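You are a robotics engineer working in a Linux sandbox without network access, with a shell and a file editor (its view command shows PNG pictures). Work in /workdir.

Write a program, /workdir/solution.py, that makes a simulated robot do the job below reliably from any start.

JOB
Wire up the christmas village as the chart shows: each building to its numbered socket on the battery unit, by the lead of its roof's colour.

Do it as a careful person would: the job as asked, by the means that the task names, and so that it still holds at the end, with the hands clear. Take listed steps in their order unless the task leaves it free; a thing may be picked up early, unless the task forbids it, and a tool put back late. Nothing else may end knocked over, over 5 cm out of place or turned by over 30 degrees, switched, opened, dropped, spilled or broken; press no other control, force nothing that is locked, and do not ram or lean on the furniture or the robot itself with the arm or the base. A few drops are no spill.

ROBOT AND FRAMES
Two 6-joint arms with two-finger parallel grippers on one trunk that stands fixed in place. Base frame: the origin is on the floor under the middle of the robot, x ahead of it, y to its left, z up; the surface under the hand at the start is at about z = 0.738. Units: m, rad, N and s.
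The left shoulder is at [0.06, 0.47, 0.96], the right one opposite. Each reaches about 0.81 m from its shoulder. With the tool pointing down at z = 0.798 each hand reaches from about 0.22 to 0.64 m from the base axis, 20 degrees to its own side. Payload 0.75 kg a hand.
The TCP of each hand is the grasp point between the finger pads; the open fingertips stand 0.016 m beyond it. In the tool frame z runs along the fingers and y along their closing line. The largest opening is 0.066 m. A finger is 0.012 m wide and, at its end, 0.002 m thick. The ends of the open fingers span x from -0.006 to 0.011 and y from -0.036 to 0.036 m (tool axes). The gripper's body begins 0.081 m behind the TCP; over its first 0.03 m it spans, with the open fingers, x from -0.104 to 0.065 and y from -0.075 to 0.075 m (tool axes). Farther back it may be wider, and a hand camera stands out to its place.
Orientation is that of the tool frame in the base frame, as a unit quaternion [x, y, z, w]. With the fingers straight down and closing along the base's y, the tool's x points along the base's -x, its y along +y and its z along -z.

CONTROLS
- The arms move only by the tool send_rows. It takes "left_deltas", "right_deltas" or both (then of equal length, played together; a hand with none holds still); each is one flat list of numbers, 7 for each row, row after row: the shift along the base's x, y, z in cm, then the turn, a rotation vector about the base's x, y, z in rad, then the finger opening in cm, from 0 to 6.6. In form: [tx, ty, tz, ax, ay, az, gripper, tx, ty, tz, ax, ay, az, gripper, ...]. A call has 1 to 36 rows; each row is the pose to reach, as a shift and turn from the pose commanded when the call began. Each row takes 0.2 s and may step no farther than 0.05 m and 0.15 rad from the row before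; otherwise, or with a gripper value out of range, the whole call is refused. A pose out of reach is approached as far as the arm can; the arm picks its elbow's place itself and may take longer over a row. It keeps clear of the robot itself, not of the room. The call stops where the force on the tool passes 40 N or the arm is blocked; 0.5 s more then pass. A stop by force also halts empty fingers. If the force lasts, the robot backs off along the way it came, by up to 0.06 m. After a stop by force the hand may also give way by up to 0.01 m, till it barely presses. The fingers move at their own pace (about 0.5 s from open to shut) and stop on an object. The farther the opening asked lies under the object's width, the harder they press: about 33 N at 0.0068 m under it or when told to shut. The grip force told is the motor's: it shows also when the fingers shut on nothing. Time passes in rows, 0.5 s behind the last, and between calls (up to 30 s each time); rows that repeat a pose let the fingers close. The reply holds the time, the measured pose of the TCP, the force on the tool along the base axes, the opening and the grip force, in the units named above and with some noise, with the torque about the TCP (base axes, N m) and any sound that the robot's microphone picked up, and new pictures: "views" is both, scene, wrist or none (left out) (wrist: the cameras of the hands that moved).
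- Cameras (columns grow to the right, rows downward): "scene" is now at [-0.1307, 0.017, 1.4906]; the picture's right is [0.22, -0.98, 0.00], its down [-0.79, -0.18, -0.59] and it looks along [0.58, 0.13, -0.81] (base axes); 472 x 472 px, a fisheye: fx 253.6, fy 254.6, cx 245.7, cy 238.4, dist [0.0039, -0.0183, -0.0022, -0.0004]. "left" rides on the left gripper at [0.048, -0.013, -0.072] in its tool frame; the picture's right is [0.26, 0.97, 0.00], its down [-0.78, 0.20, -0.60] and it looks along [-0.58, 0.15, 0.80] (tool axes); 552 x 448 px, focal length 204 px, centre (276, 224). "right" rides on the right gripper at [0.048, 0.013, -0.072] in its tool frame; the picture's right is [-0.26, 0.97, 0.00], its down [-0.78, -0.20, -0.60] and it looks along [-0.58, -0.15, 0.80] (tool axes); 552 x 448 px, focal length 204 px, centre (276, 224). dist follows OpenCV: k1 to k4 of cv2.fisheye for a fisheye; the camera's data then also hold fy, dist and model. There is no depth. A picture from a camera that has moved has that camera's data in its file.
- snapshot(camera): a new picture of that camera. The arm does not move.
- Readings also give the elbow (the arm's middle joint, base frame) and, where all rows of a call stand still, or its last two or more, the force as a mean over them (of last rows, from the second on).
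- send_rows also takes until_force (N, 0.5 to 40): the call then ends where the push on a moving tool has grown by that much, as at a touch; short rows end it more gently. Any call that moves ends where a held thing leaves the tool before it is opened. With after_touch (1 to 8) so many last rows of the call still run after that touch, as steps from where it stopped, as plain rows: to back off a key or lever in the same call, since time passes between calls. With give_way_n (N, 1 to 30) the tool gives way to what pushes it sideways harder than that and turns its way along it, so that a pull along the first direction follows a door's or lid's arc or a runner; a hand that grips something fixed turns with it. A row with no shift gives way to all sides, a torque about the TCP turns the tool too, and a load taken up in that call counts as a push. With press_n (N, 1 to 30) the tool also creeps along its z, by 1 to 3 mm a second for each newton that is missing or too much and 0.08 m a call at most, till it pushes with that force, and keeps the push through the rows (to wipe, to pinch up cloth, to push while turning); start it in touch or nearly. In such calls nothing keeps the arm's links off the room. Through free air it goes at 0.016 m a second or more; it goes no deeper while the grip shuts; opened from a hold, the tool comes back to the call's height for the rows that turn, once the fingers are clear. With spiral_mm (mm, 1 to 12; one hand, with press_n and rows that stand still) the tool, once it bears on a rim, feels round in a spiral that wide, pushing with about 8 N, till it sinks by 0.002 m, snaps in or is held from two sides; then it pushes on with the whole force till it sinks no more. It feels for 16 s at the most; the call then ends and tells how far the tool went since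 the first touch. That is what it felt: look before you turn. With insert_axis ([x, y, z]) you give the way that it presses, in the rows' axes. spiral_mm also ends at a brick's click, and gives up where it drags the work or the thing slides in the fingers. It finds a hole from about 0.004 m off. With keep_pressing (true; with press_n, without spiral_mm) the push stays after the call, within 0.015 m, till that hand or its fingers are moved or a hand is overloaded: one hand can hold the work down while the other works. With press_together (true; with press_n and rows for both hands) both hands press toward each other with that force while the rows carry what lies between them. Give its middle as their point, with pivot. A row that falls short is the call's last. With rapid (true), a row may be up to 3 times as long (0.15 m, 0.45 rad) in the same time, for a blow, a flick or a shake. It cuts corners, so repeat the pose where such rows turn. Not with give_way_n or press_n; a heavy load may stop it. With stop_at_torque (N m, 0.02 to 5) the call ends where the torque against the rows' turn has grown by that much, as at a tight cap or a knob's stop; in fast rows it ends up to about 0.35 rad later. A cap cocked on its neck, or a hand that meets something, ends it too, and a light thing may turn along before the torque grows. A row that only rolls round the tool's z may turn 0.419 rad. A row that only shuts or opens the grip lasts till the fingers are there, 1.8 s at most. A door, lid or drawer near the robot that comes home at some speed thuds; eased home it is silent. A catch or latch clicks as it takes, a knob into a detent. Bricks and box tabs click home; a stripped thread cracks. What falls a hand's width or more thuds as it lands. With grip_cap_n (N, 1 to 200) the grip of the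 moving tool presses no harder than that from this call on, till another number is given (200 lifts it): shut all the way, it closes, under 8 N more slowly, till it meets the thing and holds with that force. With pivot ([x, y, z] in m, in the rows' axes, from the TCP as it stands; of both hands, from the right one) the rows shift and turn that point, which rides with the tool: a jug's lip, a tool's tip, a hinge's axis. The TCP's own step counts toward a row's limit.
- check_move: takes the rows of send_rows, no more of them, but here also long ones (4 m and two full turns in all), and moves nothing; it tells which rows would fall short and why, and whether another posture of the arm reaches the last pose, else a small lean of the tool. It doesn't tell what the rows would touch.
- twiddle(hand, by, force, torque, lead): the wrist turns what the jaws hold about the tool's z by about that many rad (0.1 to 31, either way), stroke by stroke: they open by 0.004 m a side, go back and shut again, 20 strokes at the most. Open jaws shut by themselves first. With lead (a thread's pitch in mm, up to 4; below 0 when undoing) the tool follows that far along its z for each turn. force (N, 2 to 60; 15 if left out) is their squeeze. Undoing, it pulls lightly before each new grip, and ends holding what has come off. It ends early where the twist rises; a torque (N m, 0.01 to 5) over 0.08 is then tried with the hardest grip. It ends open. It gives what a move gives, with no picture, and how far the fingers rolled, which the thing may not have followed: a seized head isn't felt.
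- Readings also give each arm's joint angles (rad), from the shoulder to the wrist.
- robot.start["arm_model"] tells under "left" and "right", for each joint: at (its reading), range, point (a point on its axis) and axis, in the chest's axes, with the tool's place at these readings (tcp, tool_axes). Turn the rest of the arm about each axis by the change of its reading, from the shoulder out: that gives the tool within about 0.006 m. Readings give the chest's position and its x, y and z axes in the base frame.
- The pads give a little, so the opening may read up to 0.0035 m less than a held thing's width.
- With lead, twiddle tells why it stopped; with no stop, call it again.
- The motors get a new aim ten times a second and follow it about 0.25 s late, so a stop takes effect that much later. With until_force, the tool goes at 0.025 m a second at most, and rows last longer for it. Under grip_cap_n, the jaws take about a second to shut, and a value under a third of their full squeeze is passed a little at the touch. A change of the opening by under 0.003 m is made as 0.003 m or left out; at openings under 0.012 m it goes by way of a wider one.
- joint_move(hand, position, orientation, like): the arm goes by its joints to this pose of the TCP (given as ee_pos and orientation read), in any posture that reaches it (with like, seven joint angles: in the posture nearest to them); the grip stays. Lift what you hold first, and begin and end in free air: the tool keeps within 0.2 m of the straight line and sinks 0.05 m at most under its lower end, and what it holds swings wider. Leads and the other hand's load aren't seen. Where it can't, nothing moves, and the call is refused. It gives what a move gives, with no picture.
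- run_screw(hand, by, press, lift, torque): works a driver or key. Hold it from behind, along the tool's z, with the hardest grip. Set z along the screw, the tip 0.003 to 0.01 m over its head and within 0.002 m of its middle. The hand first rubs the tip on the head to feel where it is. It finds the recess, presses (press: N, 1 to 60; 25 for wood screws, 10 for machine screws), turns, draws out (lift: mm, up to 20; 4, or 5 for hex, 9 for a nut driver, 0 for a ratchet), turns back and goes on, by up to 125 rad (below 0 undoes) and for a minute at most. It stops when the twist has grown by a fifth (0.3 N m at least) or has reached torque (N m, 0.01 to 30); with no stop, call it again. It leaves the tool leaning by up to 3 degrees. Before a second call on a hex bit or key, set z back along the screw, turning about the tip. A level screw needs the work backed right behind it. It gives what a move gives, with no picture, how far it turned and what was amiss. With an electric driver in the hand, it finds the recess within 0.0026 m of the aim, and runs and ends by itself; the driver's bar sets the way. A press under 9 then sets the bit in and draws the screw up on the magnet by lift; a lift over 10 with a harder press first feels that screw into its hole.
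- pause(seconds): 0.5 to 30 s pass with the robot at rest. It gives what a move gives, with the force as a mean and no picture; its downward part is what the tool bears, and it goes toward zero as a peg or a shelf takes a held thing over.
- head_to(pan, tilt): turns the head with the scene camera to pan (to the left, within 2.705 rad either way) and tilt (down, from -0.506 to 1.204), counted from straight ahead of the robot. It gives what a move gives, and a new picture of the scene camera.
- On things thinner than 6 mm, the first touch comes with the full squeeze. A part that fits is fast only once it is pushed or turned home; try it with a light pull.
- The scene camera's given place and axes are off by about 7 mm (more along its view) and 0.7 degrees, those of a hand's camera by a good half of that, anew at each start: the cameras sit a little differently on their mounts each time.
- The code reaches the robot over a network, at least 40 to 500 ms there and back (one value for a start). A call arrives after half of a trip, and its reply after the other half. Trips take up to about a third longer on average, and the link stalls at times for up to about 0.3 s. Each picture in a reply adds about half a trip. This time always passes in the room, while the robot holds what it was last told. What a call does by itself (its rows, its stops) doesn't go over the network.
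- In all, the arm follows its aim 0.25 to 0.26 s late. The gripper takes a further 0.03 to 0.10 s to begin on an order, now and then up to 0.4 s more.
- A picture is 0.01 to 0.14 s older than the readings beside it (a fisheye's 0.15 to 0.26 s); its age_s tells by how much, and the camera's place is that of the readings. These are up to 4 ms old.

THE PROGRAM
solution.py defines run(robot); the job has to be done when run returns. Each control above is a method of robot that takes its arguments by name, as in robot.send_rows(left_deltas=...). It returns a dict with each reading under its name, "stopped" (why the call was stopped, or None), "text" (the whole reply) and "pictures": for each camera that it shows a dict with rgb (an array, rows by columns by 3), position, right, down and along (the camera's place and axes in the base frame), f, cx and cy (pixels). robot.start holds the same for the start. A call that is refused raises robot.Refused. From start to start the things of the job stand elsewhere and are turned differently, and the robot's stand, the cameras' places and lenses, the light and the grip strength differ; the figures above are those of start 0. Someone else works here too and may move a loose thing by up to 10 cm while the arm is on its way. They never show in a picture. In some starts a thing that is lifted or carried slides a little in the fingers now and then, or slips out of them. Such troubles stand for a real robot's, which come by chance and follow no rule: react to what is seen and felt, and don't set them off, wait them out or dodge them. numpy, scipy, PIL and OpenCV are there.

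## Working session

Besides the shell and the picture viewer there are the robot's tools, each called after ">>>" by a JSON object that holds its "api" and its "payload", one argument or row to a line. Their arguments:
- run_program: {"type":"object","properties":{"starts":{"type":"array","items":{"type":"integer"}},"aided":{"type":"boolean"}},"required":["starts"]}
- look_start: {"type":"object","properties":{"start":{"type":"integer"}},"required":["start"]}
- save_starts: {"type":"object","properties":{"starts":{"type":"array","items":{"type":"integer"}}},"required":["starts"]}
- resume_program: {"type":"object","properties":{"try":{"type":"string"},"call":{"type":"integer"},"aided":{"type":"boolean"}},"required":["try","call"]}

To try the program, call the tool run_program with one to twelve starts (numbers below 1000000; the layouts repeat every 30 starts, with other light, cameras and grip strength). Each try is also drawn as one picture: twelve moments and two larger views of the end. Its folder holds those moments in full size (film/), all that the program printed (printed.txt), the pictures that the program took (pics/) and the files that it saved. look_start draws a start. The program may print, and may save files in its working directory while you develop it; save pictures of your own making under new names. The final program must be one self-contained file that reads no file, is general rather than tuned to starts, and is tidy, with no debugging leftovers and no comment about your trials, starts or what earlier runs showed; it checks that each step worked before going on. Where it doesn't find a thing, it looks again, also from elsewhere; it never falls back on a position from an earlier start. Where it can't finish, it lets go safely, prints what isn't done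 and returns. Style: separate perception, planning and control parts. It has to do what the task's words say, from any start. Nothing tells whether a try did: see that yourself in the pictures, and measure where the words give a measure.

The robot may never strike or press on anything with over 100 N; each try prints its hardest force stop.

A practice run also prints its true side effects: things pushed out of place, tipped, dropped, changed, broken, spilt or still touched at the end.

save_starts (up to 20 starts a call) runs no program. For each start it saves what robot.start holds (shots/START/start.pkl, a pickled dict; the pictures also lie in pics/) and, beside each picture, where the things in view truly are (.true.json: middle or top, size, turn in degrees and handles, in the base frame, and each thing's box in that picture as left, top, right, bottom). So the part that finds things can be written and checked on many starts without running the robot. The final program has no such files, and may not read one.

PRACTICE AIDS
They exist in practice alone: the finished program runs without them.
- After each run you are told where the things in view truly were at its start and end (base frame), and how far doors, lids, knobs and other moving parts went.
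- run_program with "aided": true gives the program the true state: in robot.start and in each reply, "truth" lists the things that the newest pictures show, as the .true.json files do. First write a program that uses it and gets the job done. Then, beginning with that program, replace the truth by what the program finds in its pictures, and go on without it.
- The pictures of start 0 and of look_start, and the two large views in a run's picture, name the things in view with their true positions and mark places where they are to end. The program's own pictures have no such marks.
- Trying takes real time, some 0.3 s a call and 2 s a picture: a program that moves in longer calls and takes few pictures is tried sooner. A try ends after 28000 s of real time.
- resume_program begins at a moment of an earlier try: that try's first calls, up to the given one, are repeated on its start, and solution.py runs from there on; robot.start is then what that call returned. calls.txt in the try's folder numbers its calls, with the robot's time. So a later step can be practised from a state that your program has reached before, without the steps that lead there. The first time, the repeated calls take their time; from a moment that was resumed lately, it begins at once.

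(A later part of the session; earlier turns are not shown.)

>>> {"api": "run_program", "payload": {
  "starts": [217,221,222,226,232,237,224,225,223,214,240,229]
}}

```text
start 217: the program ran to its end; ended at 1286 s after 717 calls; force stops 0; side effects: none; picture: runs/057_start217/film.png
truly, at the start (base frame, m): red lead middle [0.309, 0.245, 0.749]; red plug middle [0.268, 0.091, 0.753], turned 172.0 degrees; red plug middle [0.305, 0.086, 0.752], turned 172.0 degrees; blue lead middle [0.418, 0.304, 0.749]; blue plug middle [0.337, 0.184, 0.752], turned 154.0 degrees; blue plug middle [0.372, 0.167, 0.752], turned 154.0 degrees; yellow lead middle [0.532, 0.305, 0.749]; yellow plug middle [0.48, 0.171, 0.752], turned 166.0 degrees; yellow plug middle [0.516, 0.162, 0.752], turned 166.0 degrees; green lead middle [0.354, -0.14, 0.762]; green plug middle [0.255, -0.043, 0.752], turned 31.0 degrees; green plug middle [0.287, -0.024, 0.752], turned 31.0 degrees; orange lead middle [0.306, -0.343, 0.749]; orange plug middle [0.315, -0.199, 0.752], turned -11.0 degrees; orange plug middle [0.352, -0.206, 0.752], turned -11.0 degrees; purple lead middle [0.449, -0.366, 0.749]
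truly, at the end (base frame, m): red lead middle [0.498, 0.206, 0.796]; red plug middle [0.445, 0.004, 0.796], turned 72.0 degrees; blue lead middle [0.517, 0.206, 0.795]; blue plug middle [0.475, 0.078, 0.796], turned 65.0 degrees; blue plug middle [0.576, 0.196, 0.779], turned 100.0 degrees; yellow lead middle [0.489, 0.045, 0.818]; yellow plug middle [0.416, -0.07, 0.796], turned 3.0 degrees; yellow plug middle [0.569, 0.045, 0.778], turned 31.0 degrees; green lead middle [0.473, -0.073, 0.833]; green plug middle [0.461, 0.041, 0.796], turned 134.0 degrees; green plug middle [0.575, -0.09, 0.778], turned 94.0 degrees; orange lead middle [0.448, -0.246, 0.799]; orange plug middle [0.401, -0.107, 0.796], turned 100.0 degrees; orange plug middle [0.526, -0.234, 0.778], turned 53.0 degrees; purple lead middle [0.465, -0.242, 0.779]; purple plug middle [0.431, -0.033, 0.796], turned 106.0 degrees
12 of 12 plugs are home in their sockets.

start 221: the program ran to its end; ended at 1604 s after 1028 calls; force stops 1, the hardest at 46 N; side effects: none; picture: runs/057_start221/film.png
truly, at the start (base frame, m): red lead middle [0.318, 0.346, 0.735]; red plug middle [0.286, 0.191, 0.739], turned 175.0 degrees; red plug middle [0.323, 0.187, 0.739], turned 175.0 degrees; blue lead middle [0.435, 0.381, 0.735]; blue plug middle [0.389, 0.245, 0.739], turned 169.0 degrees; blue plug middle [0.427, 0.238, 0.739], turned 169.0 degrees; yellow lead middle [0.513, 0.385, 0.735]; yellow plug middle [0.504, 0.245, 0.739], turned 173.0 degrees; yellow plug middle [0.54, 0.241, 0.739], turned 173.0 degrees; green lead middle [0.305, -0.165, 0.735]; green plug middle [0.248, -0.033, 0.739], turned 16.0 degrees; green plug middle [0.284, -0.023, 0.739], turned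 16.0 degrees; orange lead middle [0.231, -0.241, 0.735]; orange plug middle [0.247, -0.098, 0.739], turned -14.0 degrees; orange plug middle [0.284, -0.107, 0.739], turned -16.0 degrees; purple lead middle [0.419, -0.298, 0.735]
truly, at the end (base frame, m): red lead middle [0.472, 0.256, 0.784]; red plug middle [0.425, 0.07, 0.783], turned 86.0 degrees; red plug middle [0.583, 0.348, 0.766], turned 114.0 degrees; blue lead middle [0.506, 0.269, 0.777]; blue plug middle [0.436, 0.15, 0.783], turned 95.0 degrees; blue plug middle [0.586, 0.222, 0.765], turned 94.0 degrees; yellow lead middle [0.473, 0.112, 0.81]; yellow plug middle [0.544, 0.107, 0.765], turned 99.0 degrees; green lead middle [0.456, -0.032, 0.789]; green plug middle [0.43, 0.11, 0.783], turned 138.0 degrees; green plug middle [0.52, -0.044, 0.765], turned 124.0 degrees; orange lead middle [0.431, -0.159, 0.766]; orange plug middle [0.516, -0.181, 0.765], turned 77.0 degrees; purple lead middle [0.448, -0.167, 0.763]; purple plug middle [0.419, 0.031, 0.784], turned 108.0 degrees; purple plug middle [0.516, -0.314, 0.765], turned 66.0 degrees
12 of 12 plugs are home in their sockets.

start 222: the program ran to its end; ended at 1129 s after 702 calls; force stops 0; side effects: none; picture: runs/057_start222/film.png
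truly, at the start (base frame, m): red lead middle [0.402, 0.251, 0.736]; red plug middle [0.346, 0.109, 0.737], turned 157.0 degrees; red plug middle [0.381, 0.094, 0.737], turned 158.0 degrees; blue lead middle [0.392, 0.352, 0.733]; blue plug middle [0.403, 0.208, 0.737], turned -168.0 degrees; blue plug middle [0.441, 0.216, 0.737], turned -168.0 degrees; yellow lead middle [0.483, 0.327, 0.733]; yellow plug middle [0.488, 0.183, 0.737], turned -171.0 degrees; yellow plug middle [0.524, 0.189, 0.737], turned -171.0 degrees; green lead middle [0.435, -0.247, 0.733]; green plug middle [0.339, -0.141, 0.737], turned 35.0 degrees; green plug middle [0.37, -0.117, 0.737], turned 35.0 degrees; orange lead middle [0.456, -0.364, 0.734]; orange plug middle [0.419, -0.219, 0.737], turned 10.0 degrees; orange plug middle [0.458, -0.226, 0.737], turned 12.0 degrees; purple lead middle [0.529, -0.363, 0.733]
truly, at the end (base frame, m): red lead middle [0.541, 0.235, 0.799]; red plug middle [0.481, 0.028, 0.781], turned -60.0 degrees; blue lead middle [0.506, 0.213, 0.764]; blue plug middle [0.57, 0.25, 0.763], turned 97.0 degrees; blue plug middle [0.486, 0.108, 0.781], turned 98.0 degrees; yellow lead middle [0.51, 0.079, 0.799]; yellow plug middle [0.585, 0.084, 0.763], turned 30.0 degrees; green lead middle [0.521, -0.061, 0.798]; green plug middle [0.483, 0.068, 0.781], turned 159.0 degrees; green plug middle [0.582, -0.05, 0.763], turned 88.0 degrees; orange lead middle [0.53, -0.208, 0.776]; orange plug middle [0.473, -0.092, 0.781], turned 145.0 degrees; orange plug middle [0.583, -0.174, 0.763], turned 96.0 degrees; purple lead middle [0.549, -0.206, 0.76]; purple plug middle [0.478, -0.012, 0.781], turned 95.0 degrees; purple plug middle [0.666, -0.321, 0.763],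 turned 73.0 degrees
12 of 12 plugs are home in their sockets.

start 226: the program ran to its end; ended at 1640 s after 837 calls; force stops 0; side effects: none; picture: runs/057_start226/film.png
truly, at the start (base frame, m): red lead middle [0.352, 0.206, 0.749]; red plug middle [0.305, 0.062, 0.752], turned 160.0 degrees; red plug middle [0.34, 0.049, 0.752], turned 160.0 degrees; blue lead middle [0.37, 0.315, 0.748]; blue plug middle [0.381, 0.171, 0.752], turned -168.0 degrees; blue plug middle [0.419, 0.179, 0.752], turned -168.0 degrees; yellow lead middle [0.511, 0.308, 0.748]; yellow plug middle [0.48, 0.167, 0.752], turned 175.0 degrees; yellow plug middle [0.517, 0.164, 0.752], turned 175.0 degrees; green lead middle [0.278, -0.34, 0.748]; green plug middle [0.244, -0.2, 0.752], turned 6.0 degrees; green plug middle [0.282, -0.197, 0.752], turned 4.0 degrees; orange lead middle [0.316, -0.369, 0.75]; orange plug middle [0.327, -0.231, 0.752], turned 0.0 degrees; orange plug middle [0.361, -0.229, 0.752], turned -11.0 degrees; purple lead middle [0.406, -0.384, 0.748]
truly, at the end (base frame, m): red lead middle [0.488, 0.164, 0.796]; red plug middle [0.412, -0.031, 0.796], turned 70.0 degrees; red plug middle [0.6, 0.316, 0.779], turned 96.0 degrees; blue lead middle [0.523, 0.167, 0.801]; blue plug middle [0.424, 0.048, 0.796], turned 57.0 degrees; blue plug middle [0.579, 0.155, 0.778], turned 95.0 degrees; yellow lead middle [0.47, 0.016, 0.81]; yellow plug middle [0.401, -0.11, 0.796], turned 26.0 degrees; yellow plug middle [0.58, 0.026, 0.779], turned 66.0 degrees; green lead middle [0.439, -0.122, 0.799]; green plug middle [0.418, 0.009, 0.796], turned -38.0 degrees; green plug middle [0.528, -0.098, 0.779], turned 151.0 degrees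; orange lead middle [0.431, -0.225, 0.782]; orange plug middle [0.395, -0.15, 0.796], turned 103.0 degrees; purple lead middle [0.416, -0.276, 0.78]; purple plug middle [0.406, -0.071, 0.797], turned 90.0 degrees
12 of 12 plugs are home in their sockets.

start 232: the program ran to its end; ended at 1326 s after 712 calls; force stops 0; side effects: none; picture: runs/057_start232/film.png
truly, at the start (base frame, m): red lead middle [0.315, 0.31, 0.75]; red plug middle [0.27, 0.157, 0.754], turned 170.0 degrees; red plug middle [0.307, 0.151, 0.754], turned 170.0 degrees; blue lead middle [0.437, 0.388, 0.75]; blue plug middle [0.387, 0.252, 0.754], turned 167.0 degrees; blue plug middle [0.424, 0.245, 0.754], turned 170.0 degrees; yellow lead middle [0.493, 0.372, 0.75]; yellow plug middle [0.485, 0.227, 0.754], turned 180.0 degrees; yellow plug middle [0.523, 0.231, 0.754], turned -174.0 degrees; green lead middle [0.239, -0.328, 0.75]; green plug middle [0.246, -0.184, 0.754], turned -10.0 degrees; green plug middle [0.282, -0.191, 0.754], turned -10.0 degrees; orange lead middle [0.272, -0.23, 0.75]; orange plug middle [0.272, -0.086, 0.754], turned -8.0 degrees; orange plug middle [0.31, -0.091, 0.754], turned -8.0 degrees; purple lead middle [0.412, -0.362, 0.75]
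truly, at the end (base frame, m): red lead middle [0.515, 0.235, 0.799]; red plug middle [0.64, 0.362, 0.779], turned 109.0 degrees; blue lead middle [0.541, 0.202, 0.811]; blue plug middle [0.585, 0.23, 0.78], turned 150.0 degrees; yellow lead middle [0.553, 0.106, 0.827]; yellow plug middle [0.564, 0.088, 0.779], turned 79.0 degrees; green lead middle [0.505, -0.052, 0.816]; green plug middle [0.581, -0.033, 0.78], turned 96.0 degrees; orange lead middle [0.473, -0.198, 0.785]; orange plug middle [0.471, -0.082, 0.797], turned 87.0 degrees; orange plug middle [0.55, -0.196, 0.779], turned 83.0 degrees; purple lead middle [0.481, -0.202, 0.781]; model mill middle [0.576, -0.347, 0.812], turned -97.0 degrees
12 of 12 plugs are home in their sockets.

start 237: the program ran to its end; ended at 1091 s after 656 calls; force stops 0; side effects: none; picture: runs/057_start237/film.png
truly, at the start (base frame, m): red lead middle [0.23, 0.301, 0.709]; red plug middle [0.24, 0.147, 0.736], turned 16.0 degrees; red plug middle [0.279, 0.158, 0.736], turned -165.0 degrees; blue lead middle [0.377, 0.348, 0.732]; blue plug middle [0.38, 0.204, 0.736], turned -171.0 degrees; blue plug middle [0.418, 0.21, 0.736], turned -171.0 degrees; yellow lead middle [0.5, 0.372, 0.732]; yellow plug middle [0.458, 0.236, 0.736], turned 164.0 degrees; yellow plug middle [0.492, 0.226, 0.736], turned 164.0 degrees; green lead middle [0.246, -0.275, 0.733]; green plug middle [0.235, -0.129, 0.736], turned -4.0 degrees; green plug middle [0.273, -0.136, 0.736], turned -4.0 degrees; orange lead middle [0.282, -0.19, 0.732]; orange plug middle [0.325, -0.052, 0.736], turned -25.0 degrees; orange plug middle [0.359, -0.068, 0.736], turned -25.0 degrees; purple lead middle [0.337, -0.3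, 0.732]
truly, at the end (base frame, m): red lead middle [0.485, 0.239, 0.775]; red plug middle [0.447, 0.034, 0.78], turned 72.0 degrees; blue lead middle [0.501, 0.234, 0.778]; blue plug middle [0.452, 0.114, 0.78], turned 56.0 degrees; blue plug middle [0.566, 0.247, 0.762], turned 95.0 degrees; yellow lead middle [0.497, 0.088, 0.794]; yellow plug middle [0.561, 0.102, 0.762], turned 69.0 degrees; green lead middle [0.482, -0.061, 0.8]; green plug middle [0.45, 0.074, 0.781], turned 116.0 degrees; green plug middle [0.555, -0.036, 0.762], turned 94.0 degrees; orange lead middle [0.464, -0.211, 0.771]; orange plug middle [0.439, -0.086, 0.781], turned 93.0 degrees; orange plug middle [0.541, -0.206, 0.762], turned 89.0 degrees; purple lead middle [0.495, -0.208, 0.759]; purple plug middle [0.592, -0.346, 0.762], turned 86.0 degrees; model bakery middle [0.601, 0.388, 0.785], turned -91.0 degrees
12 of 12 plugs are home in their sockets.

start 224: the program ran to its end; ended at 1490 s after 811 calls; force stops 0; side effects: none; picture: runs/057_start224/film.png
truly, at the start (base frame, m): red lead middle [0.217, 0.283, 0.712]; red plug middle [0.296, 0.158, 0.747], turned -138.0 degrees; red plug middle [0.324, 0.183, 0.747], turned -136.0 degrees; blue lead middle [0.41, 0.427, 0.744]; blue plug middle [0.401, 0.282, 0.747], turned -176.0 degrees; blue plug middle [0.439, 0.288, 0.747], turned -170.0 degrees; yellow lead middle [0.46, 0.423, 0.744]; yellow plug middle [0.475, 0.28, 0.747], turned -175.0 degrees; yellow plug middle [0.51, 0.288, 0.747], turned -165.0 degrees; green lead middle [0.294, -0.154, 0.743]; green plug middle [0.294, -0.01, 0.747], turned -7.0 degrees; green plug middle [0.331, -0.015, 0.747], turned -7.0 degrees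; orange lead middle [0.483, -0.27, 0.744]; orange plug middle [0.422, -0.143, 0.747], turned 15.0 degrees; orange plug middle [0.456, -0.126, 0.747], turned 15.0 degrees; purple lead middle [0.512, -0.256, 0.744]
truly, at the end (base frame, m): red lead middle [0.519, 0.289, 0.782]; red plug middle [0.464, 0.089, 0.791], turned 108.0 degrees; blue lead middle [0.563, 0.326, 0.775]; blue plug middle [0.581, 0.3, 0.773], turned 93.0 degrees; yellow lead middle [0.528, 0.168, 0.785]; yellow plug middle [0.489, 0.013, 0.791], turned 58.0 degrees; yellow plug middle [0.596, 0.182, 0.773], turned 89.0 degrees; green lead middle [0.515, 0.015, 0.819]; green plug middle [0.451, 0.127, 0.79], turned -175.0 degrees; green plug middle [0.605, 0.052, 0.773], turned 72.0 degrees; orange lead middle [0.56, -0.156, 0.795]; orange plug middle [0.501, -0.026, 0.791], turned 131.0 degrees; orange plug middle [0.596, -0.111, 0.773], turned 85.0 degrees; purple lead middle [0.554, -0.106, 0.783]; purple plug middle [0.476, 0.051, 0.791], turned 116.0 degrees; purple plug middle [0.636, -0.251, 0.773], turned 81.0 degrees
Not done: the blue lead at the battery unit (the plug or its socket is out of reach).
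11 of 12 plugs are home in their sockets.

start 225: the program ran to its end; ended at 1327 s after 746 calls; force stops 0; side effects: none; picture: runs/057_start225/film.png
truly, at the start (base frame, m): red lead middle [0.388, 0.23, 0.749]; red plug middle [0.343, 0.077, 0.751], turned 172.0 degrees; red plug middle [0.38, 0.071, 0.751], turned 177.0 degrees; blue lead middle [0.426, 0.218, 0.747]; blue plug middle [0.426, 0.075, 0.751], turned -179.0 degrees; blue plug middle [0.463, 0.079, 0.751], turned -173.0 degrees; yellow lead middle [0.523, 0.261, 0.747]; yellow plug middle [0.499, 0.119, 0.751], turned 178.0 degrees; yellow plug middle [0.536, 0.118, 0.751], turned 178.0 degrees; green lead middle [0.313, -0.431, 0.747]; green plug middle [0.34, -0.289, 0.751], turned -18.0 degrees; green plug middle [0.375, -0.3, 0.751], turned -18.0 degrees; orange lead middle [0.403, -0.302, 0.749]; orange plug middle [0.337, -0.178, 0.751], turned 23.0 degrees; orange plug middle [0.372, -0.163, 0.751], turned 23.0 degrees; purple lead middle [0.454, -0.454, 0.747]
truly, at the end (base frame, m): red lead middle [0.522, 0.108, 0.797]; red plug middle [0.473, -0.096, 0.795], turned 65.0 degrees; red plug middle [0.629, 0.247, 0.777], turned 119.0 degrees; blue lead middle [0.537, 0.113, 0.791]; blue plug middle [0.479, -0.016, 0.796], turned 60.0 degrees; blue plug middle [0.622, 0.114, 0.778], turned 87.0 degrees; yellow lead middle [0.509, -0.046, 0.796]; yellow plug middle [0.466, -0.175, 0.795], turned -36.0 degrees; yellow plug middle [0.602, -0.012, 0.778], turned 52.0 degrees; green lead middle [0.543, -0.192, 0.801]; green plug middle [0.476, -0.056, 0.795], turned 112.0 degrees; green plug middle [0.572, -0.177, 0.778], turned 134.0 degrees; orange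 lead middle [0.543, -0.26, 0.805]; orange plug middle [0.462, -0.215, 0.795], turned -91.0 degrees; purple lead middle [0.492, -0.346, 0.78]; purple plug middle [0.469, -0.135, 0.795], turned 83.0 degrees
12 of 12 plugs are home in their sockets.

start 223: the program ran to its end; ended at 1404 s after 835 calls; force stops 0; side effects: none; picture: runs/057_start223/film.png
truly, at the start (base frame, m): red lead middle [0.355, 0.493, 0.735]; red plug middle [0.347, 0.333, 0.738], turned -176.0 degrees; red plug middle [0.385, 0.339, 0.738], turned -174.0 degrees; blue lead middle [0.376, 0.398, 0.734]; blue plug middle [0.373, 0.254, 0.738], turned -174.0 degrees; blue plug middle [0.411, 0.258, 0.738], turned -174.0 degrees; yellow lead middle [0.473, 0.428, 0.734]; yellow plug middle [0.478, 0.284, 0.738], turned -171.0 degrees; yellow plug middle [0.514, 0.289, 0.738], turned -171.0 degrees; green lead middle [0.36, -0.228, 0.734]; green plug middle [0.356, -0.084, 0.738], turned -6.0 degrees; green plug middle [0.393, -0.088, 0.738], turned -6.0 degrees; orange lead middle [0.41, -0.086, 0.734]; orange plug middle [0.335, 0.036, 0.738], turned -9.0 degrees; orange plug middle [0.372, 0.03, 0.738], turned -10.0 degrees; purple lead middle [0.546, -0.25, 0.734]
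truly, at the end (base frame, m): red lead middle [0.534, 0.302, 0.778]; red plug middle [0.487, 0.114, 0.781], turned 102.0 degrees; blue lead middle [0.491, 0.32, 0.76]; blue plug middle [0.465, 0.191, 0.782], turned 94.0 degrees; blue plug middle [0.584, 0.321, 0.763], turned 115.0 degrees; yellow lead middle [0.559, 0.172, 0.784]; yellow plug middle [0.51, 0.037, 0.782], turned 33.0 degrees; yellow plug middle [0.628, 0.196, 0.764], turned 94.0 degrees; green lead middle [0.506, 0.03, 0.783]; green plug middle [0.476, 0.152, 0.782], turned 106.0 degrees; green plug middle [0.611, 0.065, 0.764], turned -16.0 degrees; orange lead middle [0.576, -0.1, 0.779]; orange plug middle [0.521, -0.001, 0.782], turned 98.0 degrees; orange plug middle [0.62, -0.105, 0.764], turned 98.0 degrees; purple lead middle [0.538, -0.13, 0.773]; purple plug middle [0.499, 0.076, 0.782], turned 124.0 degrees
12 of 12 plugs are home in their sockets.

start 214: the program ran to its end; ended at 1384 s after 753 calls; force stops 0; side effects: none; picture: runs/057_start214/film.png
truly, at the start (base frame, m): red lead middle [0.335, 0.267, 0.738]; red plug middle [0.283, 0.116, 0.741], turned 168.0 degrees; red plug middle [0.32, 0.11, 0.741], turned 168.0 degrees; blue lead middle [0.402, 0.3, 0.738]; blue plug middle [0.375, 0.164, 0.741], turned 162.0 degrees; blue plug middle [0.412, 0.154, 0.741], turned 179.0 degrees; yellow lead middle [0.497, 0.283, 0.737]; yellow plug middle [0.46, 0.153, 0.741], turned 154.0 degrees; yellow plug middle [0.493, 0.137, 0.741], turned 154.0 degrees; green lead middle [0.268, -0.336, 0.737]; green plug middle [0.256, -0.192, 0.741], turned -3.0 degrees; green plug middle [0.294, -0.194, 0.741], turned -3.0 degrees; orange lead middle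 [0.399, -0.401, 0.738]; orange plug middle [0.351, -0.266, 0.741], turned 10.0 degrees; orange plug middle [0.386, -0.259, 0.741], turned 4.0 degrees; purple lead middle [0.371, -0.418, 0.738]
truly, at the end (base frame, m): red lead middle [0.49, 0.139, 0.782]; red plug middle [0.432, -0.064, 0.786], turned 88.0 degrees; red plug middle [0.58, 0.263, 0.767], turned 117.0 degrees; blue lead middle [0.515, 0.148, 0.788]; blue plug middle [0.422, 0.015, 0.785], turned 78.0 degrees; blue plug middle [0.562, 0.133, 0.767], turned 86.0 degrees; yellow lead middle [0.45, -0.056, 0.807]; yellow plug middle [0.443, -0.144, 0.786], turned -31.0 degrees; yellow plug middle [0.542, -0.022, 0.767], turned 57.0 degrees; green lead middle [0.453, -0.161, 0.794]; green plug middle [0.427, -0.025, 0.786], turned 141.0 degrees; green plug middle [0.557, -0.177, 0.767], turned 53.0 degrees; orange lead middle [0.472, -0.3, 0.777]; orange plug middle [0.449, -0.183, 0.785], turned -79.0 degrees; purple lead middle [0.464, -0.286, 0.779]; purple plug middle [0.438, -0.104, 0.785], turned 108.0 degrees
12 of 12 plugs are home in their sockets.

start 240: the program ran to its end; ended at 1210 s after 648 calls; force stops 0; side effects: none; picture: runs/057_start240/film.png
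truly, at the start (base frame, m): red lead middle [0.354, 0.387, 0.74]; red plug middle [0.287, 0.242, 0.744], turned 162.0 degrees; red plug middle [0.323, 0.231, 0.744], turned 162.0 degrees; blue lead middle [0.303, 0.279, 0.741]; blue plug middle [0.289, 0.14, 0.744], turned 178.0 degrees; blue plug middle [0.328, 0.138, 0.744], turned 178.0 degrees; yellow lead middle [0.465, 0.38, 0.74]; yellow plug middle [0.438, 0.239, 0.744], turned 176.0 degrees; yellow plug middle [0.474, 0.236, 0.744], turned 176.0 degrees; green lead middle [0.317, -0.203, 0.74]; green plug middle [0.246, -0.078, 0.744], turned 23.0 degrees; green plug middle [0.281, -0.064, 0.744], turned 23.0 degrees; orange lead middle [0.329, -0.306, 0.742]; orange plug middle [0.339, -0.164, 0.744], turned -15.0 degrees; orange plug middle [0.38, -0.17, 0.744], turned -5.0 degrees; purple lead middle [0.443, -0.313, 0.74]
truly, at the end (base frame, m): red lead middle [0.472, 0.286, 0.786]; red plug middle [0.417, 0.078, 0.788], turned 95.0 degrees; blue lead middle [0.476, 0.278, 0.783]; blue plug middle [0.568, 0.265, 0.771], turned 99.0 degrees; yellow lead middle [0.483, 0.135, 0.797]; yellow plug middle [0.533, 0.129, 0.77], turned 116.0 degrees; green lead middle [0.451, 0.002, 0.803]; green plug middle [0.411, 0.118, 0.788], turned -2.0 degrees; green plug middle [0.538, -0.043, 0.771], turned 103.0 degrees; orange lead middle [0.464, -0.143, 0.782]; orange plug middle [0.539, -0.17, 0.77], turned 86.0 degrees; purple lead middle [0.449, -0.168, 0.776]; purple plug middle [0.535, -0.318, 0.77], turned 71.0 degrees; model mill middle [0.575, -0.315, 0.803], turned -86.0 degrees
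12 of 12 plugs are home in their sockets.

start 229: the program ran to its end; ended at 1788 s after 828 calls; force stops 1, the hardest at 40 N; side effects: none; picture: runs/057_start229/film.png
truly, at the start (base frame, m): red lead middle [0.276, 0.248, 0.743]; red plug middle [0.267, 0.089, 0.747], turned -177.0 degrees; red plug middle [0.305, 0.091, 0.746], turned -176.0 degrees; blue lead middle [0.337, 0.319, 0.743]; blue plug middle [0.34, 0.175, 0.746], turned -171.0 degrees; blue plug middle [0.378, 0.181, 0.746], turned -171.0 degrees; yellow lead middle [0.45, 0.281, 0.743]; yellow plug middle [0.43, 0.139, 0.746], turned 179.0 degrees; yellow plug middle [0.466, 0.138, 0.746], turned 179.0 degrees; green lead middle [0.32, -0.275, 0.744]; green plug middle [0.249, -0.149, 0.746], turned 23.0 degrees; green plug middle [0.285, -0.135, 0.746], turned 23.0 degrees; orange lead middle [0.382, -0.362, 0.745]; orange plug middle [0.314, -0.222, 0.746], turned 22.0 degrees; orange plug middle [0.353, -0.236, 0.747], turned 19.0 degrees; purple lead middle [0.396, -0.399, 0.744]
truly, at the end (base frame, m): red lead middle [0.444, 0.194, 0.791]; red plug middle [0.393, -0.009, 0.79], turned 80.0 degrees; red plug middle [0.56, 0.33, 0.772], turned 108.0 degrees; blue lead middle [0.451, 0.196, 0.785]; blue plug middle [0.391, 0.072, 0.79], turned 70.0 degrees; blue plug middle [0.522, 0.178, 0.772], turned 95.0 degrees; yellow lead middle [0.473, 0.03, 0.795]; yellow plug middle [0.396, -0.088, 0.791], turned 34.0 degrees; yellow plug middle [0.53, 0.027, 0.772], turned 82.0 degrees; green lead middle [0.437, -0.113, 0.827]; green plug middle [0.52, -0.109, 0.773], turned -16.0 degrees; green plug middle [0.392, 0.031, 0.79], turned 108.0 degrees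; orange lead middle [0.411, -0.188, 0.828]; orange plug middle [0.397, -0.128, 0.791], turned 144.0 degrees; orange plug middle [0.452, -0.194, 0.774], turned 54.0 degrees; purple lead middle [0.433, -0.21, 0.794]
12 of 12 plugs are home in their sockets.
```

```bash
cd /workdir; cat dev/ends.py; python dev/ends.py 057; ls dev/v/end*; ls runs/057_start224; ls runs/057_start224/pics | wc -l; tail -30 runs/057_start224/calls.txt
```

```text
import glob,sys,json,numpy as np
from PIL import Image,ImageDraw
runs=sorted(glob.glob(f'/workdir/runs/{sys.argv[1]}_*'))
for k in range(0,len(runs),3):
    M=Image.new('RGB',(4*480,3*340))
    for j,r in enumerate(runs[k:k+3]):
        fs=sorted(glob.glob(r+'/pics/*.png'),key=lambda f:int(f.split('/')[-1].split('_')[0]))[-4:]
        for i,f in enumerate(fs):
            im=Image.open(f).convert('RGB').crop((116,40,436,267)).resize((480,340),Image.LANCZOS)
            ImageDraw.Draw(im).text((4,4),r.split('/')[-1]+' '+f.split('/')[-1],fill=(255,255,0))
            M.paste(im,(i*480,j*340))
    M.save(f'/workdir/dev/v/end{k//3}.png')
dev/v/end0.png
dev/v/end1.png
dev/v/end2.png
dev/v/end3.png
calls.txt
film
film.png
pics
printed.txt
solution.py
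358
782 1441.0 s snapshot
783 1443.2 s send_rows
784 1444.4 s pause
785 1444.7 s snapshot
786 1448.5 s send_rows
787 1450.1 s send_rows
788 1453.5 s send_rows
789 1454.7 s pause
790 1456.3 s send_rows
791 1456.5 s snapshot
792 1459.2 s send_rows
793 1460.4 s pause
794 1460.7 s snapshot
795 1462.8 s send_rows
796 1464.2 s pause
797 1464.4 s snapshot
798 1466.3 s send_rows
799 1467.6 s pause
800 1467.9 s snapshot
801 1473.2 s send_rows
802 1474.5 s pause
803 1478.3 s send_rows
804 1479.5 s pause
805 1481.1 s send_rows
806 1481.4 s snapshot
807 1482.9 s send_rows
808 1484.2 s pause
809 1484.4 s snapshot
810 1488.3 s send_rows
811 1489.6 s pause
```

View /workdir/runs/057_start224/film.png

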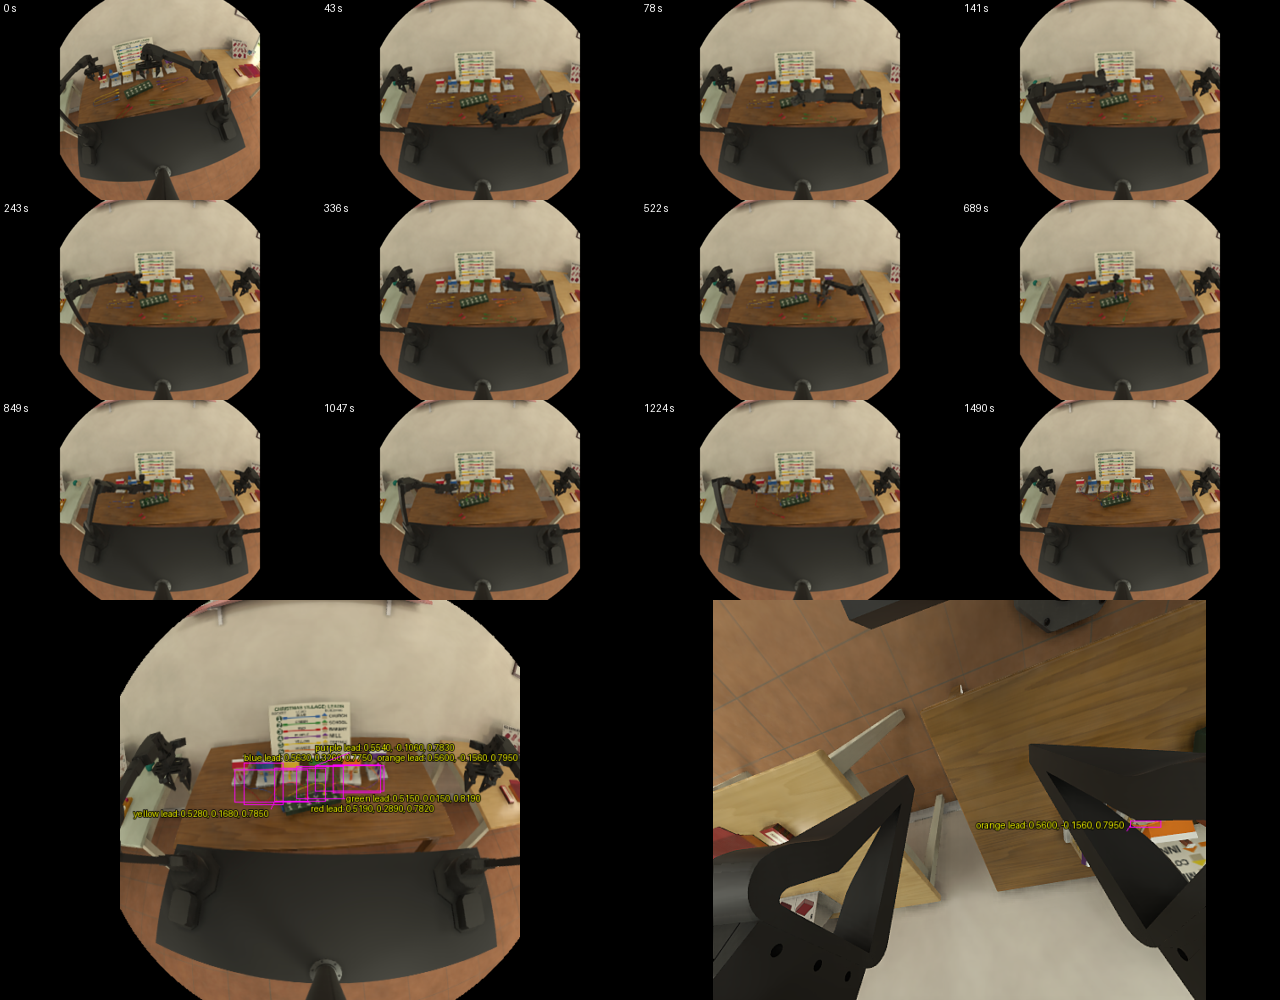

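```bash
cd /workdir; cat dev/sheet.py; ls runs/057_start224/pics | grep png | tail -60 | tr '\n' ' '
```

```text
"""sheet.py RUN first last [step] : contact sheet of pics (indices into the sorted list)"""
import glob,sys
from PIL import Image,ImageDraw
r=sys.argv[1];fs=sorted(glob.glob(f'/workdir/runs/{r}/pics/*.png'),key=lambda f:int(f.split('/')[-1].split('_')[0]))
a,b=int(sys.argv[2]),int(sys.argv[3]) or None;cols=int(sys.argv[4]) if len(sys.argv)>4 else 8
fs=fs[a:b];w=1920//cols;h=w*3//4
M=Image.new('RGB',(1920,h*((len(fs)+cols-1)//cols)))
for i,f in enumerate(fs):
    im=Image.open(f).convert('RGB').crop((96,30,456,300)).resize((w,h),Image.LANCZOS)
    ImageDraw.Draw(im).text((3,3),f.split('/')[-1][:-4],fill=(255,255,0));M.paste(im,(i%cols*w,i//cols*h))
M.save('/workdir/dev/v/a.png')
589_left.png 591_left.png 612_left.png 617_left.png 620_left.png 627_left.png 630_left.png 633_left.png 636_left.png 639_left.png 644_left.png 646_left.png 658_left.png 661_left.png 664_left.png 667_left.png 670_left.png 673_left.png 677_left.png 680_left.png 693_left.png 697_left.png 699_left.png 707_left.png 709_left.png 712_left.png 714_left.png 717_left.png 734_left.png 738_left.png 743_left.png 745_left.png 754_left.png 757_left.png 759_left.png 761_left.png 778_left.png 782_left.png 785_left.png 788_left.png 791_left.png 795_left.png 799_left.png 801_left.png 814_left.png 817_left.png 820_left.png 823_left.png 826_left.png 833_left.png 837_left.png 840_left.png 843_left.png 846_left.png 852_left.png 855_left.png 858_left.png 861_left.png 867_right.png 870_right.png 
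```

```bash
cd /workdir/dev; cat src/42_grasps.py
```

```text
cat: src/42_grasps.py: No such file or directory
```

```bash
cd /workdir/dev; cat src/60_job.py
```

```text
cat: src/60_job.py: No such file or directory
```

```bash
cd /workdir/dev; cat build.sh; ls . ../ | head -120; python sheet.py 057_start224 -18 0 6
```

```text
#!/bin/bash
# build.sh [final]
cd /workdir
python3 - "$@" <<'P'
import glob,sys,re
s="\n\n".join(open(f).read() for f in sorted(glob.glob('src/*.py')))
if 'final' in sys.argv:
    s="".join(l for l in s.splitlines(True) if not re.match(r'\s*(NOTE|KEEP)\(',l))
else: s+=open('dev/tail.py').read()
compile(s,'solution.py','exec');open('solution.py','w').write(s);print(len(s.splitlines()),'lines')
P
.:
S.py
T.png
__pycache__
aims.py
all.py
base.py
body.py
build.sh
cal4.pkl
calib.pkl
calib.py
calstudy.py
cam.py
circ.txt
cramp.py
crop.py
e.py
e1.py
e2.py
ed.py
ends.py
ent.py
faces.pkl
faces.py
final_049.py
final_057.py
fit.py
hardset.py
kv.py
l017_0.pkl
l017_1.pkl
l017_2.pkl
l017_3.pkl
l019_0.pkl
l019_1.pkl
lab.py
lay.pkl
lint.py
mkdb.py
mklay.py
mkset.py
mont.py
mont2.py
moved.py
mv.py
note.py
over.py
over2.py
over3.py
over4.py
pic.py
plan.py
plugfit.py
pluglab.py
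plugset.py
plugshow.py
plugtest.py
push.py
resume.py
seq.py
sheet.py
src_022
st.py
stands.py
story.py
sum.py
t.py
t2.py
tail.py
top.py
tr.py
trials.py
v
wall.py
wd.py
wd2.pkl
wd2.py
x1.py
x2.py
x3.py
x4.py

../:
dev
pics
runs
shots
solution.py
src
start0
```

View /workdir/dev/v/a.png

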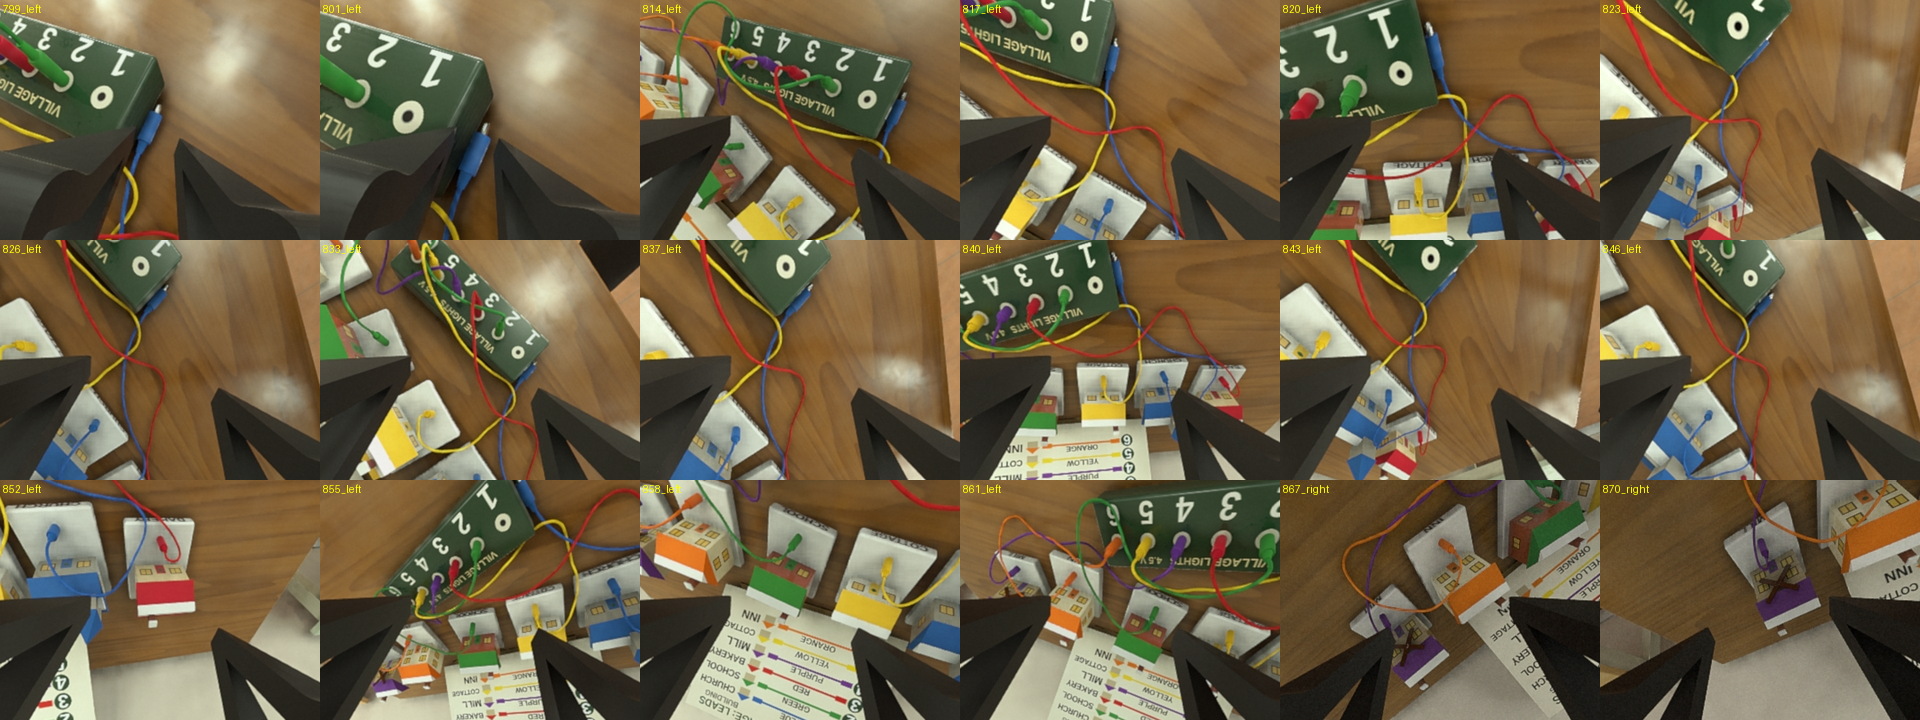

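```bash
cd /workdir; wc -l src/*; cat src/42_grasps.py
```

```text
    18 src/00_header.py
   162 src/10_geometry.py
   173 src/20_model.py
   209 src/30_cameras.py
   100 src/32_unit.py
    84 src/33_buildings.py
   184 src/34_plugs.py
    54 src/34z_cords.py
    65 src/35_sockets.py
   134 src/40_planning.py
   230 src/42_grasps.py
   173 src/50_control.py
   324 src/55_handling.py
   223 src/58_survey.py
   100 src/60_job.py
  2233 total
# ----------------------------------------------------------------------------
# Planning: how to take a plug and how to put it in
# ----------------------------------------------------------------------------
# The fingers take a lying plug from behind, at a slant. Tipped by a right angle, the hand then
# holds it pin down, with the camera looking at pin and socket.

FINGERTIP = np.array([FINGER[0, 1], 0, FINGER[0, 0]])       # the edge that touches the table
DIPS, MOVING_DIPS = np.radians([48, 53, 57]), np.radians([48, 66, 84])
SKEWS = np.radians([0, 13, -13, 26, -26])
LEANS, WALL_LEANS = np.radians([0, 18, -18]), np.radians([24, -24])
RELEASE_OPENING = 0.024
JUST_OVER = 0.018                           # the height at which fingertips pass over a lying plug
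TETHER = 0.36                               # how far from its seated end a lead's other plug may be laid

# The room for a move: clearance from obstacles, stretch of the arm, bend of the wrist, margin of the joints.
AMPLE, SCANT = np.array([0.01, 0.568, 0.45, 0.12]), np.array([0.001, MOST_STRETCH, LEAST_BEND, 0.06])
RISKS = np.array([4.5, 2.5, 1.6, 3.5])


@dataclass
class Grasp:
    """The fingers' slant below the level, and their turn against the plug, which shutting undoes."""
    dip: float
    skew: float = 0.0
    sense: int = 1                          # -1 if they come from the pin's side
    lean: float = 0.0                       # to one side, about the plug's axis
    aside: float = 0.0                      # how far to that side of the plug's middle they come down

    @property
    def opening(self):
        return 0.026 + 0.01 * abs(self.skew) - 0.014 * abs(self.lean)

    @property
    def cost(self):
        return 5 * abs(self.skew) + 12 * abs(self.lean) + (1 - self.sense) * np.cos(self.dip)

    def held(self, colour):
        axis = np.array([np.sin(self.dip), 0, np.cos(self.dip)])
        return Plug(colour, FINGERTIP + PLUG_RADIUS * np.cross([0, 1, 0], axis) + 0.0005 * axis, self.sense * axis)

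    def pose(self, plug, back=0.0, up=0.0):
        """So far behind and over a lying plug; leaning fingers come down at their lean till they are just over it."""
        along = self.sense * heading(yaw_of(plug.axis) + self.skew)
        leaning = turn(self.lean * along)
        axes = leaning @ frame_from(along * np.cos(self.dip) - UP * np.sin(self.dip), UP)
        raised = (min(up, JUST_OVER) + abs(self.lean) * self.opening / 2) * UP + max(up - JUST_OVER, 0) * leaning @ UP
        back *= self.sense * heading(yaw_of(plug.axis))
        aside = self.aside * max(up / JUST_OVER, 1) * np.sign(self.lean) * np.cross(along, UP)
        return Pose(plug.middle - axes @ self.held(plug.colour).middle - back + aside + raised, axes)

    def way(self, plug):
        """Down to a plug; it is lifted by the same way, never pin first, as the pin would hook cords."""
        return [self.pose(plug, 0.03 * max(self.sense, 0), 0.055), self.pose(plug, 0, JUST_OVER), self.pose(plug)]


PLUGGING_GRASPS = [Grasp(dip, skew) for dip, skew in product(DIPS, SKEWS)]
MOVING_GRASPS = [Grasp(*kind) for kind in product(MOVING_DIPS, SKEWS, (1, -1), LEANS)]
WALL_GRASPS = [Grasp(*kind, aside=0.006) for kind in product(MOVING_DIPS, SKEWS, (1, -1), WALL_LEANS)]


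@dataclass
class Insertion:
    """The direction in which the fingers lean while they put a plug in."""
    azimuth: float

    def pose(self, held, hole, back=0.0, up=0.0):
        """With the pin's tip so far before and over the hole."""
        along = heading(self.azimuth)
        axes = frame_from(-UP, along) @ frame_from(held.axis, UP).T
        return Pose(hole - back * along + up * UP - axes @ held.tip, axes)

    def way(self, held, hole):
        return [self.pose(held, hole, 0.04, 0.06), self.pose(held, hole, 0, 0.045),
                self.pose(held, hole, 0, BODY_HALF - PLUG_HALF)]


@dataclass
class Option:
    """A grasp or an insertion, the posture in which it begins, and how poor a choice it is."""
    move: object
    posture: np.ndarray
    cost: float


class PlugPlanner(Planner):
    def __init__(self, arm, village):
        super().__init__(arm, village)
        self.tried, self.failed = [], []    # postures in which moves of this attempt, and of failed ones, began

    def rated(self, move, way, opening, blocks, cost, tightest=1.0):
        """The options for going along these poses in free space."""
        stretch = max(self.kinematics.stretch(pose) for pose in way)
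        if stretch > WRIST_REACH - 0.003 or not all(map(self.in_front, way)):
            return []
        first = self.kinematics.postures(way[0])[0]
        path = [self.kinematics.nearest(pose, first) for pose in way]
        room = np.array([AMPLE[0], stretch, min(q[4] for q in path), min(map(self.margin, path))])
        if ((AMPLE - room) / (AMPLE - SCANT)).max() < tightest:
            room[0] = min(self.clearance(q, opening, blocks) for q in path)
        tightness = np.maximum((AMPLE - room) / (AMPLE - SCANT), 0)
        risk = tightness @ RISKS + 2 * sum(effort(first, q) < 0.2 for q in self.failed)
        return [Option(move, first, cost + risk)] if tightness.max() < tightest else []

    def obstacles(self, place, give):
        """The obstacles, with the top at this place lowered, as the fingertips are meant to come near it."""
        top = self.village.flat_under(place).top
        return [replace(block, top=top - give) if block.top == top and block.covers(place) else block
                for block in self.village.blocks()]

    def round_plug(self, plug):
        return self.obstacles(plug.middle, 0.01) + [other.block() for other in self.village.loose if other.score > SURE
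                                                    and np.linalg.norm(other.middle - plug.middle) > 0.01]

    def grasps(self, plug, grasps, squeeze=0.0):
        blocks = [block.shrunk(squeeze) for block in self.round_plug(plug)]
        return [option for grasp in grasps
                for option in self.rated(grasp, grasp.way(plug), grasp.opening, blocks, grasp.cost + 2000 * squeeze)]

    def moving_grasps(self, plug, if_need_be):
        """The grasps that will do for moving a plug; if need be, a finger slides down a wall that it lies against."""
        return self.grasps(plug, MOVING_GRASPS) or self.grasps(plug, WALL_GRASPS if if_need_be else [], 0.006)

    def can_slide(self, plug, grasp, back):
        """Whether the fingers can go along the table between a plug and so far behind it."""
        way = [grasp.pose(plug, share * back, 0.003) for share in (1, 0.5)]
        return not grasp.aside and bool(self.rated(grasp, way, grasp.opening, self.round_plug(plug), 0))

    def run_up(self, plug, grasp, cords):
        """How far behind a plug the fingers should land, to slide under the cords that cross it."""
        return next((back for back in np.arange(0, 0.05, 0.004) if not np.any(abs(cords + back + 0.003) < 0.011)
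                     and self.can_slide(plug, grasp, back)), 0.0)

    def insertions(self, held, socket, tightest=1.0):
        blocks = self.obstacles(socket.p, 0.004)
        insertions = [Insertion(socket.yaw + aside) for aside in np.radians(np.arange(-88, 89, 4))]
        return [option for insertion in insertions for option in self.rated(
            insertion, insertion.way(held, socket.p), RELEASE_OPENING, blocks,
            (insertion.azimuth - socket.yaw)**2, tightest)]

    def grasps_for(self, plug, socket):
        """The grasps after which this arm can put the plug into the socket, at the cost of both."""
        grasps = self.grasps(plug, PLUGGING_GRASPS)
        after = {dip: self.insertions(Grasp(dip).held(plug.colour), socket) for dip in {g.move.dip for g in grasps}}
        return [replace(grasp, cost=grasp.cost + 8 * (grasp.move.dip - DIPS[0])
                        + min(cost_from(grasp.posture, option) for option in after[grasp.move.dip]))
                for grasp in grasps if after[grasp.move.dip]]

    def difficulty(self, end):
        """The cost of this arm's best insertion at an end; infinite if it has none."""
        socket = self.village.socket(end)
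        return min((option.cost for dip in DIPS[::2]
                    for option in self.insertions(Grasp(dip).held(end.colour), socket)), default=np.inf)

    def free_places(self, origin):
        """Where on the table a plug may be laid that was taken at origin, each with its cost, cheapest first."""
        village = self.village
        places = np.array([[village.unit.p[0] + x, village.unit.p[1] + y, village.table + PLUG_RADIUS]
                           for x, y in product(np.arange(-0.14, 0.09, 0.02), np.arange(-0.34, 0.35, 0.02))])
        others = village.blocks()[1:] + [plug.block() for plug in village.loose if plug.score]
        anchors = [village.socket(end).p for end in village.seated if end.colour == origin.colour]
        places = places[np.all([block.distance(places) > 0.032 for block in others]
                               + [np.linalg.norm(places - anchor, axis=1) < TETHER for anchor in anchors], 0)]
        own = replace(origin.block(), x=(-0.09, 0.03)).covers(village.cords, 0.01)
        crowded = (np.linalg.norm(places[:, None] - village.cords[~own], axis=-1) < 0.024).sum(1)
        costs = np.polyval([120, 15, 0], np.linalg.norm(places - origin.middle, axis=1)) + 3 * ramp(crowded, 1, 6)
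        return [(places[i], costs[i]) for i in np.argsort(costs)]

    def taking_cost(self, plug):
        return min((option.cost for option in self.grasps(plug, PLUGGING_GRASPS[:1])), default=20)

    def winding_cost(self, posture):
        """A hand that turns far round the vertical on its way to a posture winds up the held plug's cord."""
        axes = [self.kinematics.forward(q).R for q in np.linspace(self.arm.posture, posture, 7)]
        return 3 * max(abs(sum(rotvec_of(b @ a.T)[2] for a, b in zip(axes, axes[1:]))) - 2, 0)

    def laying(self, origin, grasp, taker):
        """How to lay the held plug near its origin; with a taker, best so that the taker's arm can plug it in."""
        root, best = origin.middle - 0.12 * origin.axis, (np.inf, None, None)
        for place, toil in self.free_places(origin):
            for bend in np.radians(sorted(range(-160, 181, 20), key=abs)):
                if toil + 1.5 * abs(bend) + 1 > best[0]:
                    break
                plug, sprung = (Plug(origin.colour, place, heading(yaw_of(place - root) + share * bend), 1.0)
                                for share in (1, 0.8))
                for option in self.grasps(plug, [grasp]):
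                    taking = taker.taking_cost(sprung) if taker else 0
                    cost = toil + 1.5 * abs(bend) + option.cost + self.winding_cost(option.posture) + taking
                    best = min(best, (cost, plug, option), key=lambda entry: entry[0])
        return best[1:]


def cost_from(posture, option):
    return option.cost + 0.6 * effort(posture, option.posture)


def cheapest(options, posture):
    return min(options, key=lambda option: cost_from(posture, option), default=None)


def off_the_cord(plug, village, backward):
    """Where to lay a plug that has brought a cord along: farther back, or nearer to where all the cords end."""
    direction = -plug.axis if backward else heading(yaw_of(village.unit.p - plug.middle))
    return replace(plug, middle=plug.middle + 0.06 * direction)


def inner_first(plugs, socket):
    """A lead's plugs, first the one on the socket's side: its cord won't be drawn across the other."""
    across = np.cross(UP, sum(plug.axis for plug in plugs))
    across *= np.sign(across @ (socket.p - np.mean([plug.middle for plug in plugs], 0)))
    return sorted(plugs, key=lambda plug: -plug.middle @ across)


def working_order(village):
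    """One side of the table after the other, each from its farthest lead on, so that few cords fall on loose plugs."""
    def turn_of(colour):
        return village.side(colour), -max((plug.middle[0] for plug in village.plugs(colour, LIKELY)), default=0)

    return [End(colour, at_unit) for colour, at_unit in product(sorted(village.buildings, key=turn_of), (False, True))]


def next_end(pending, village, arms):
    """The first of these ends whose plug won't stand in the way to a building that still needs its own."""
    def difficulty(end, seated):
        return min(PlugPlanner(arm, replace(village, seated=seated)).difficulty(end) for arm in arms)

    def in_the_way(end):
        return any(difficulty(other, village.seated | {end}) > max(3, difficulty(other, village.seated) + 1)
                   for other in pending if not other.at_unit)

    return next(end for end in pending if not (end.at_unit and in_the_way(end)))
```

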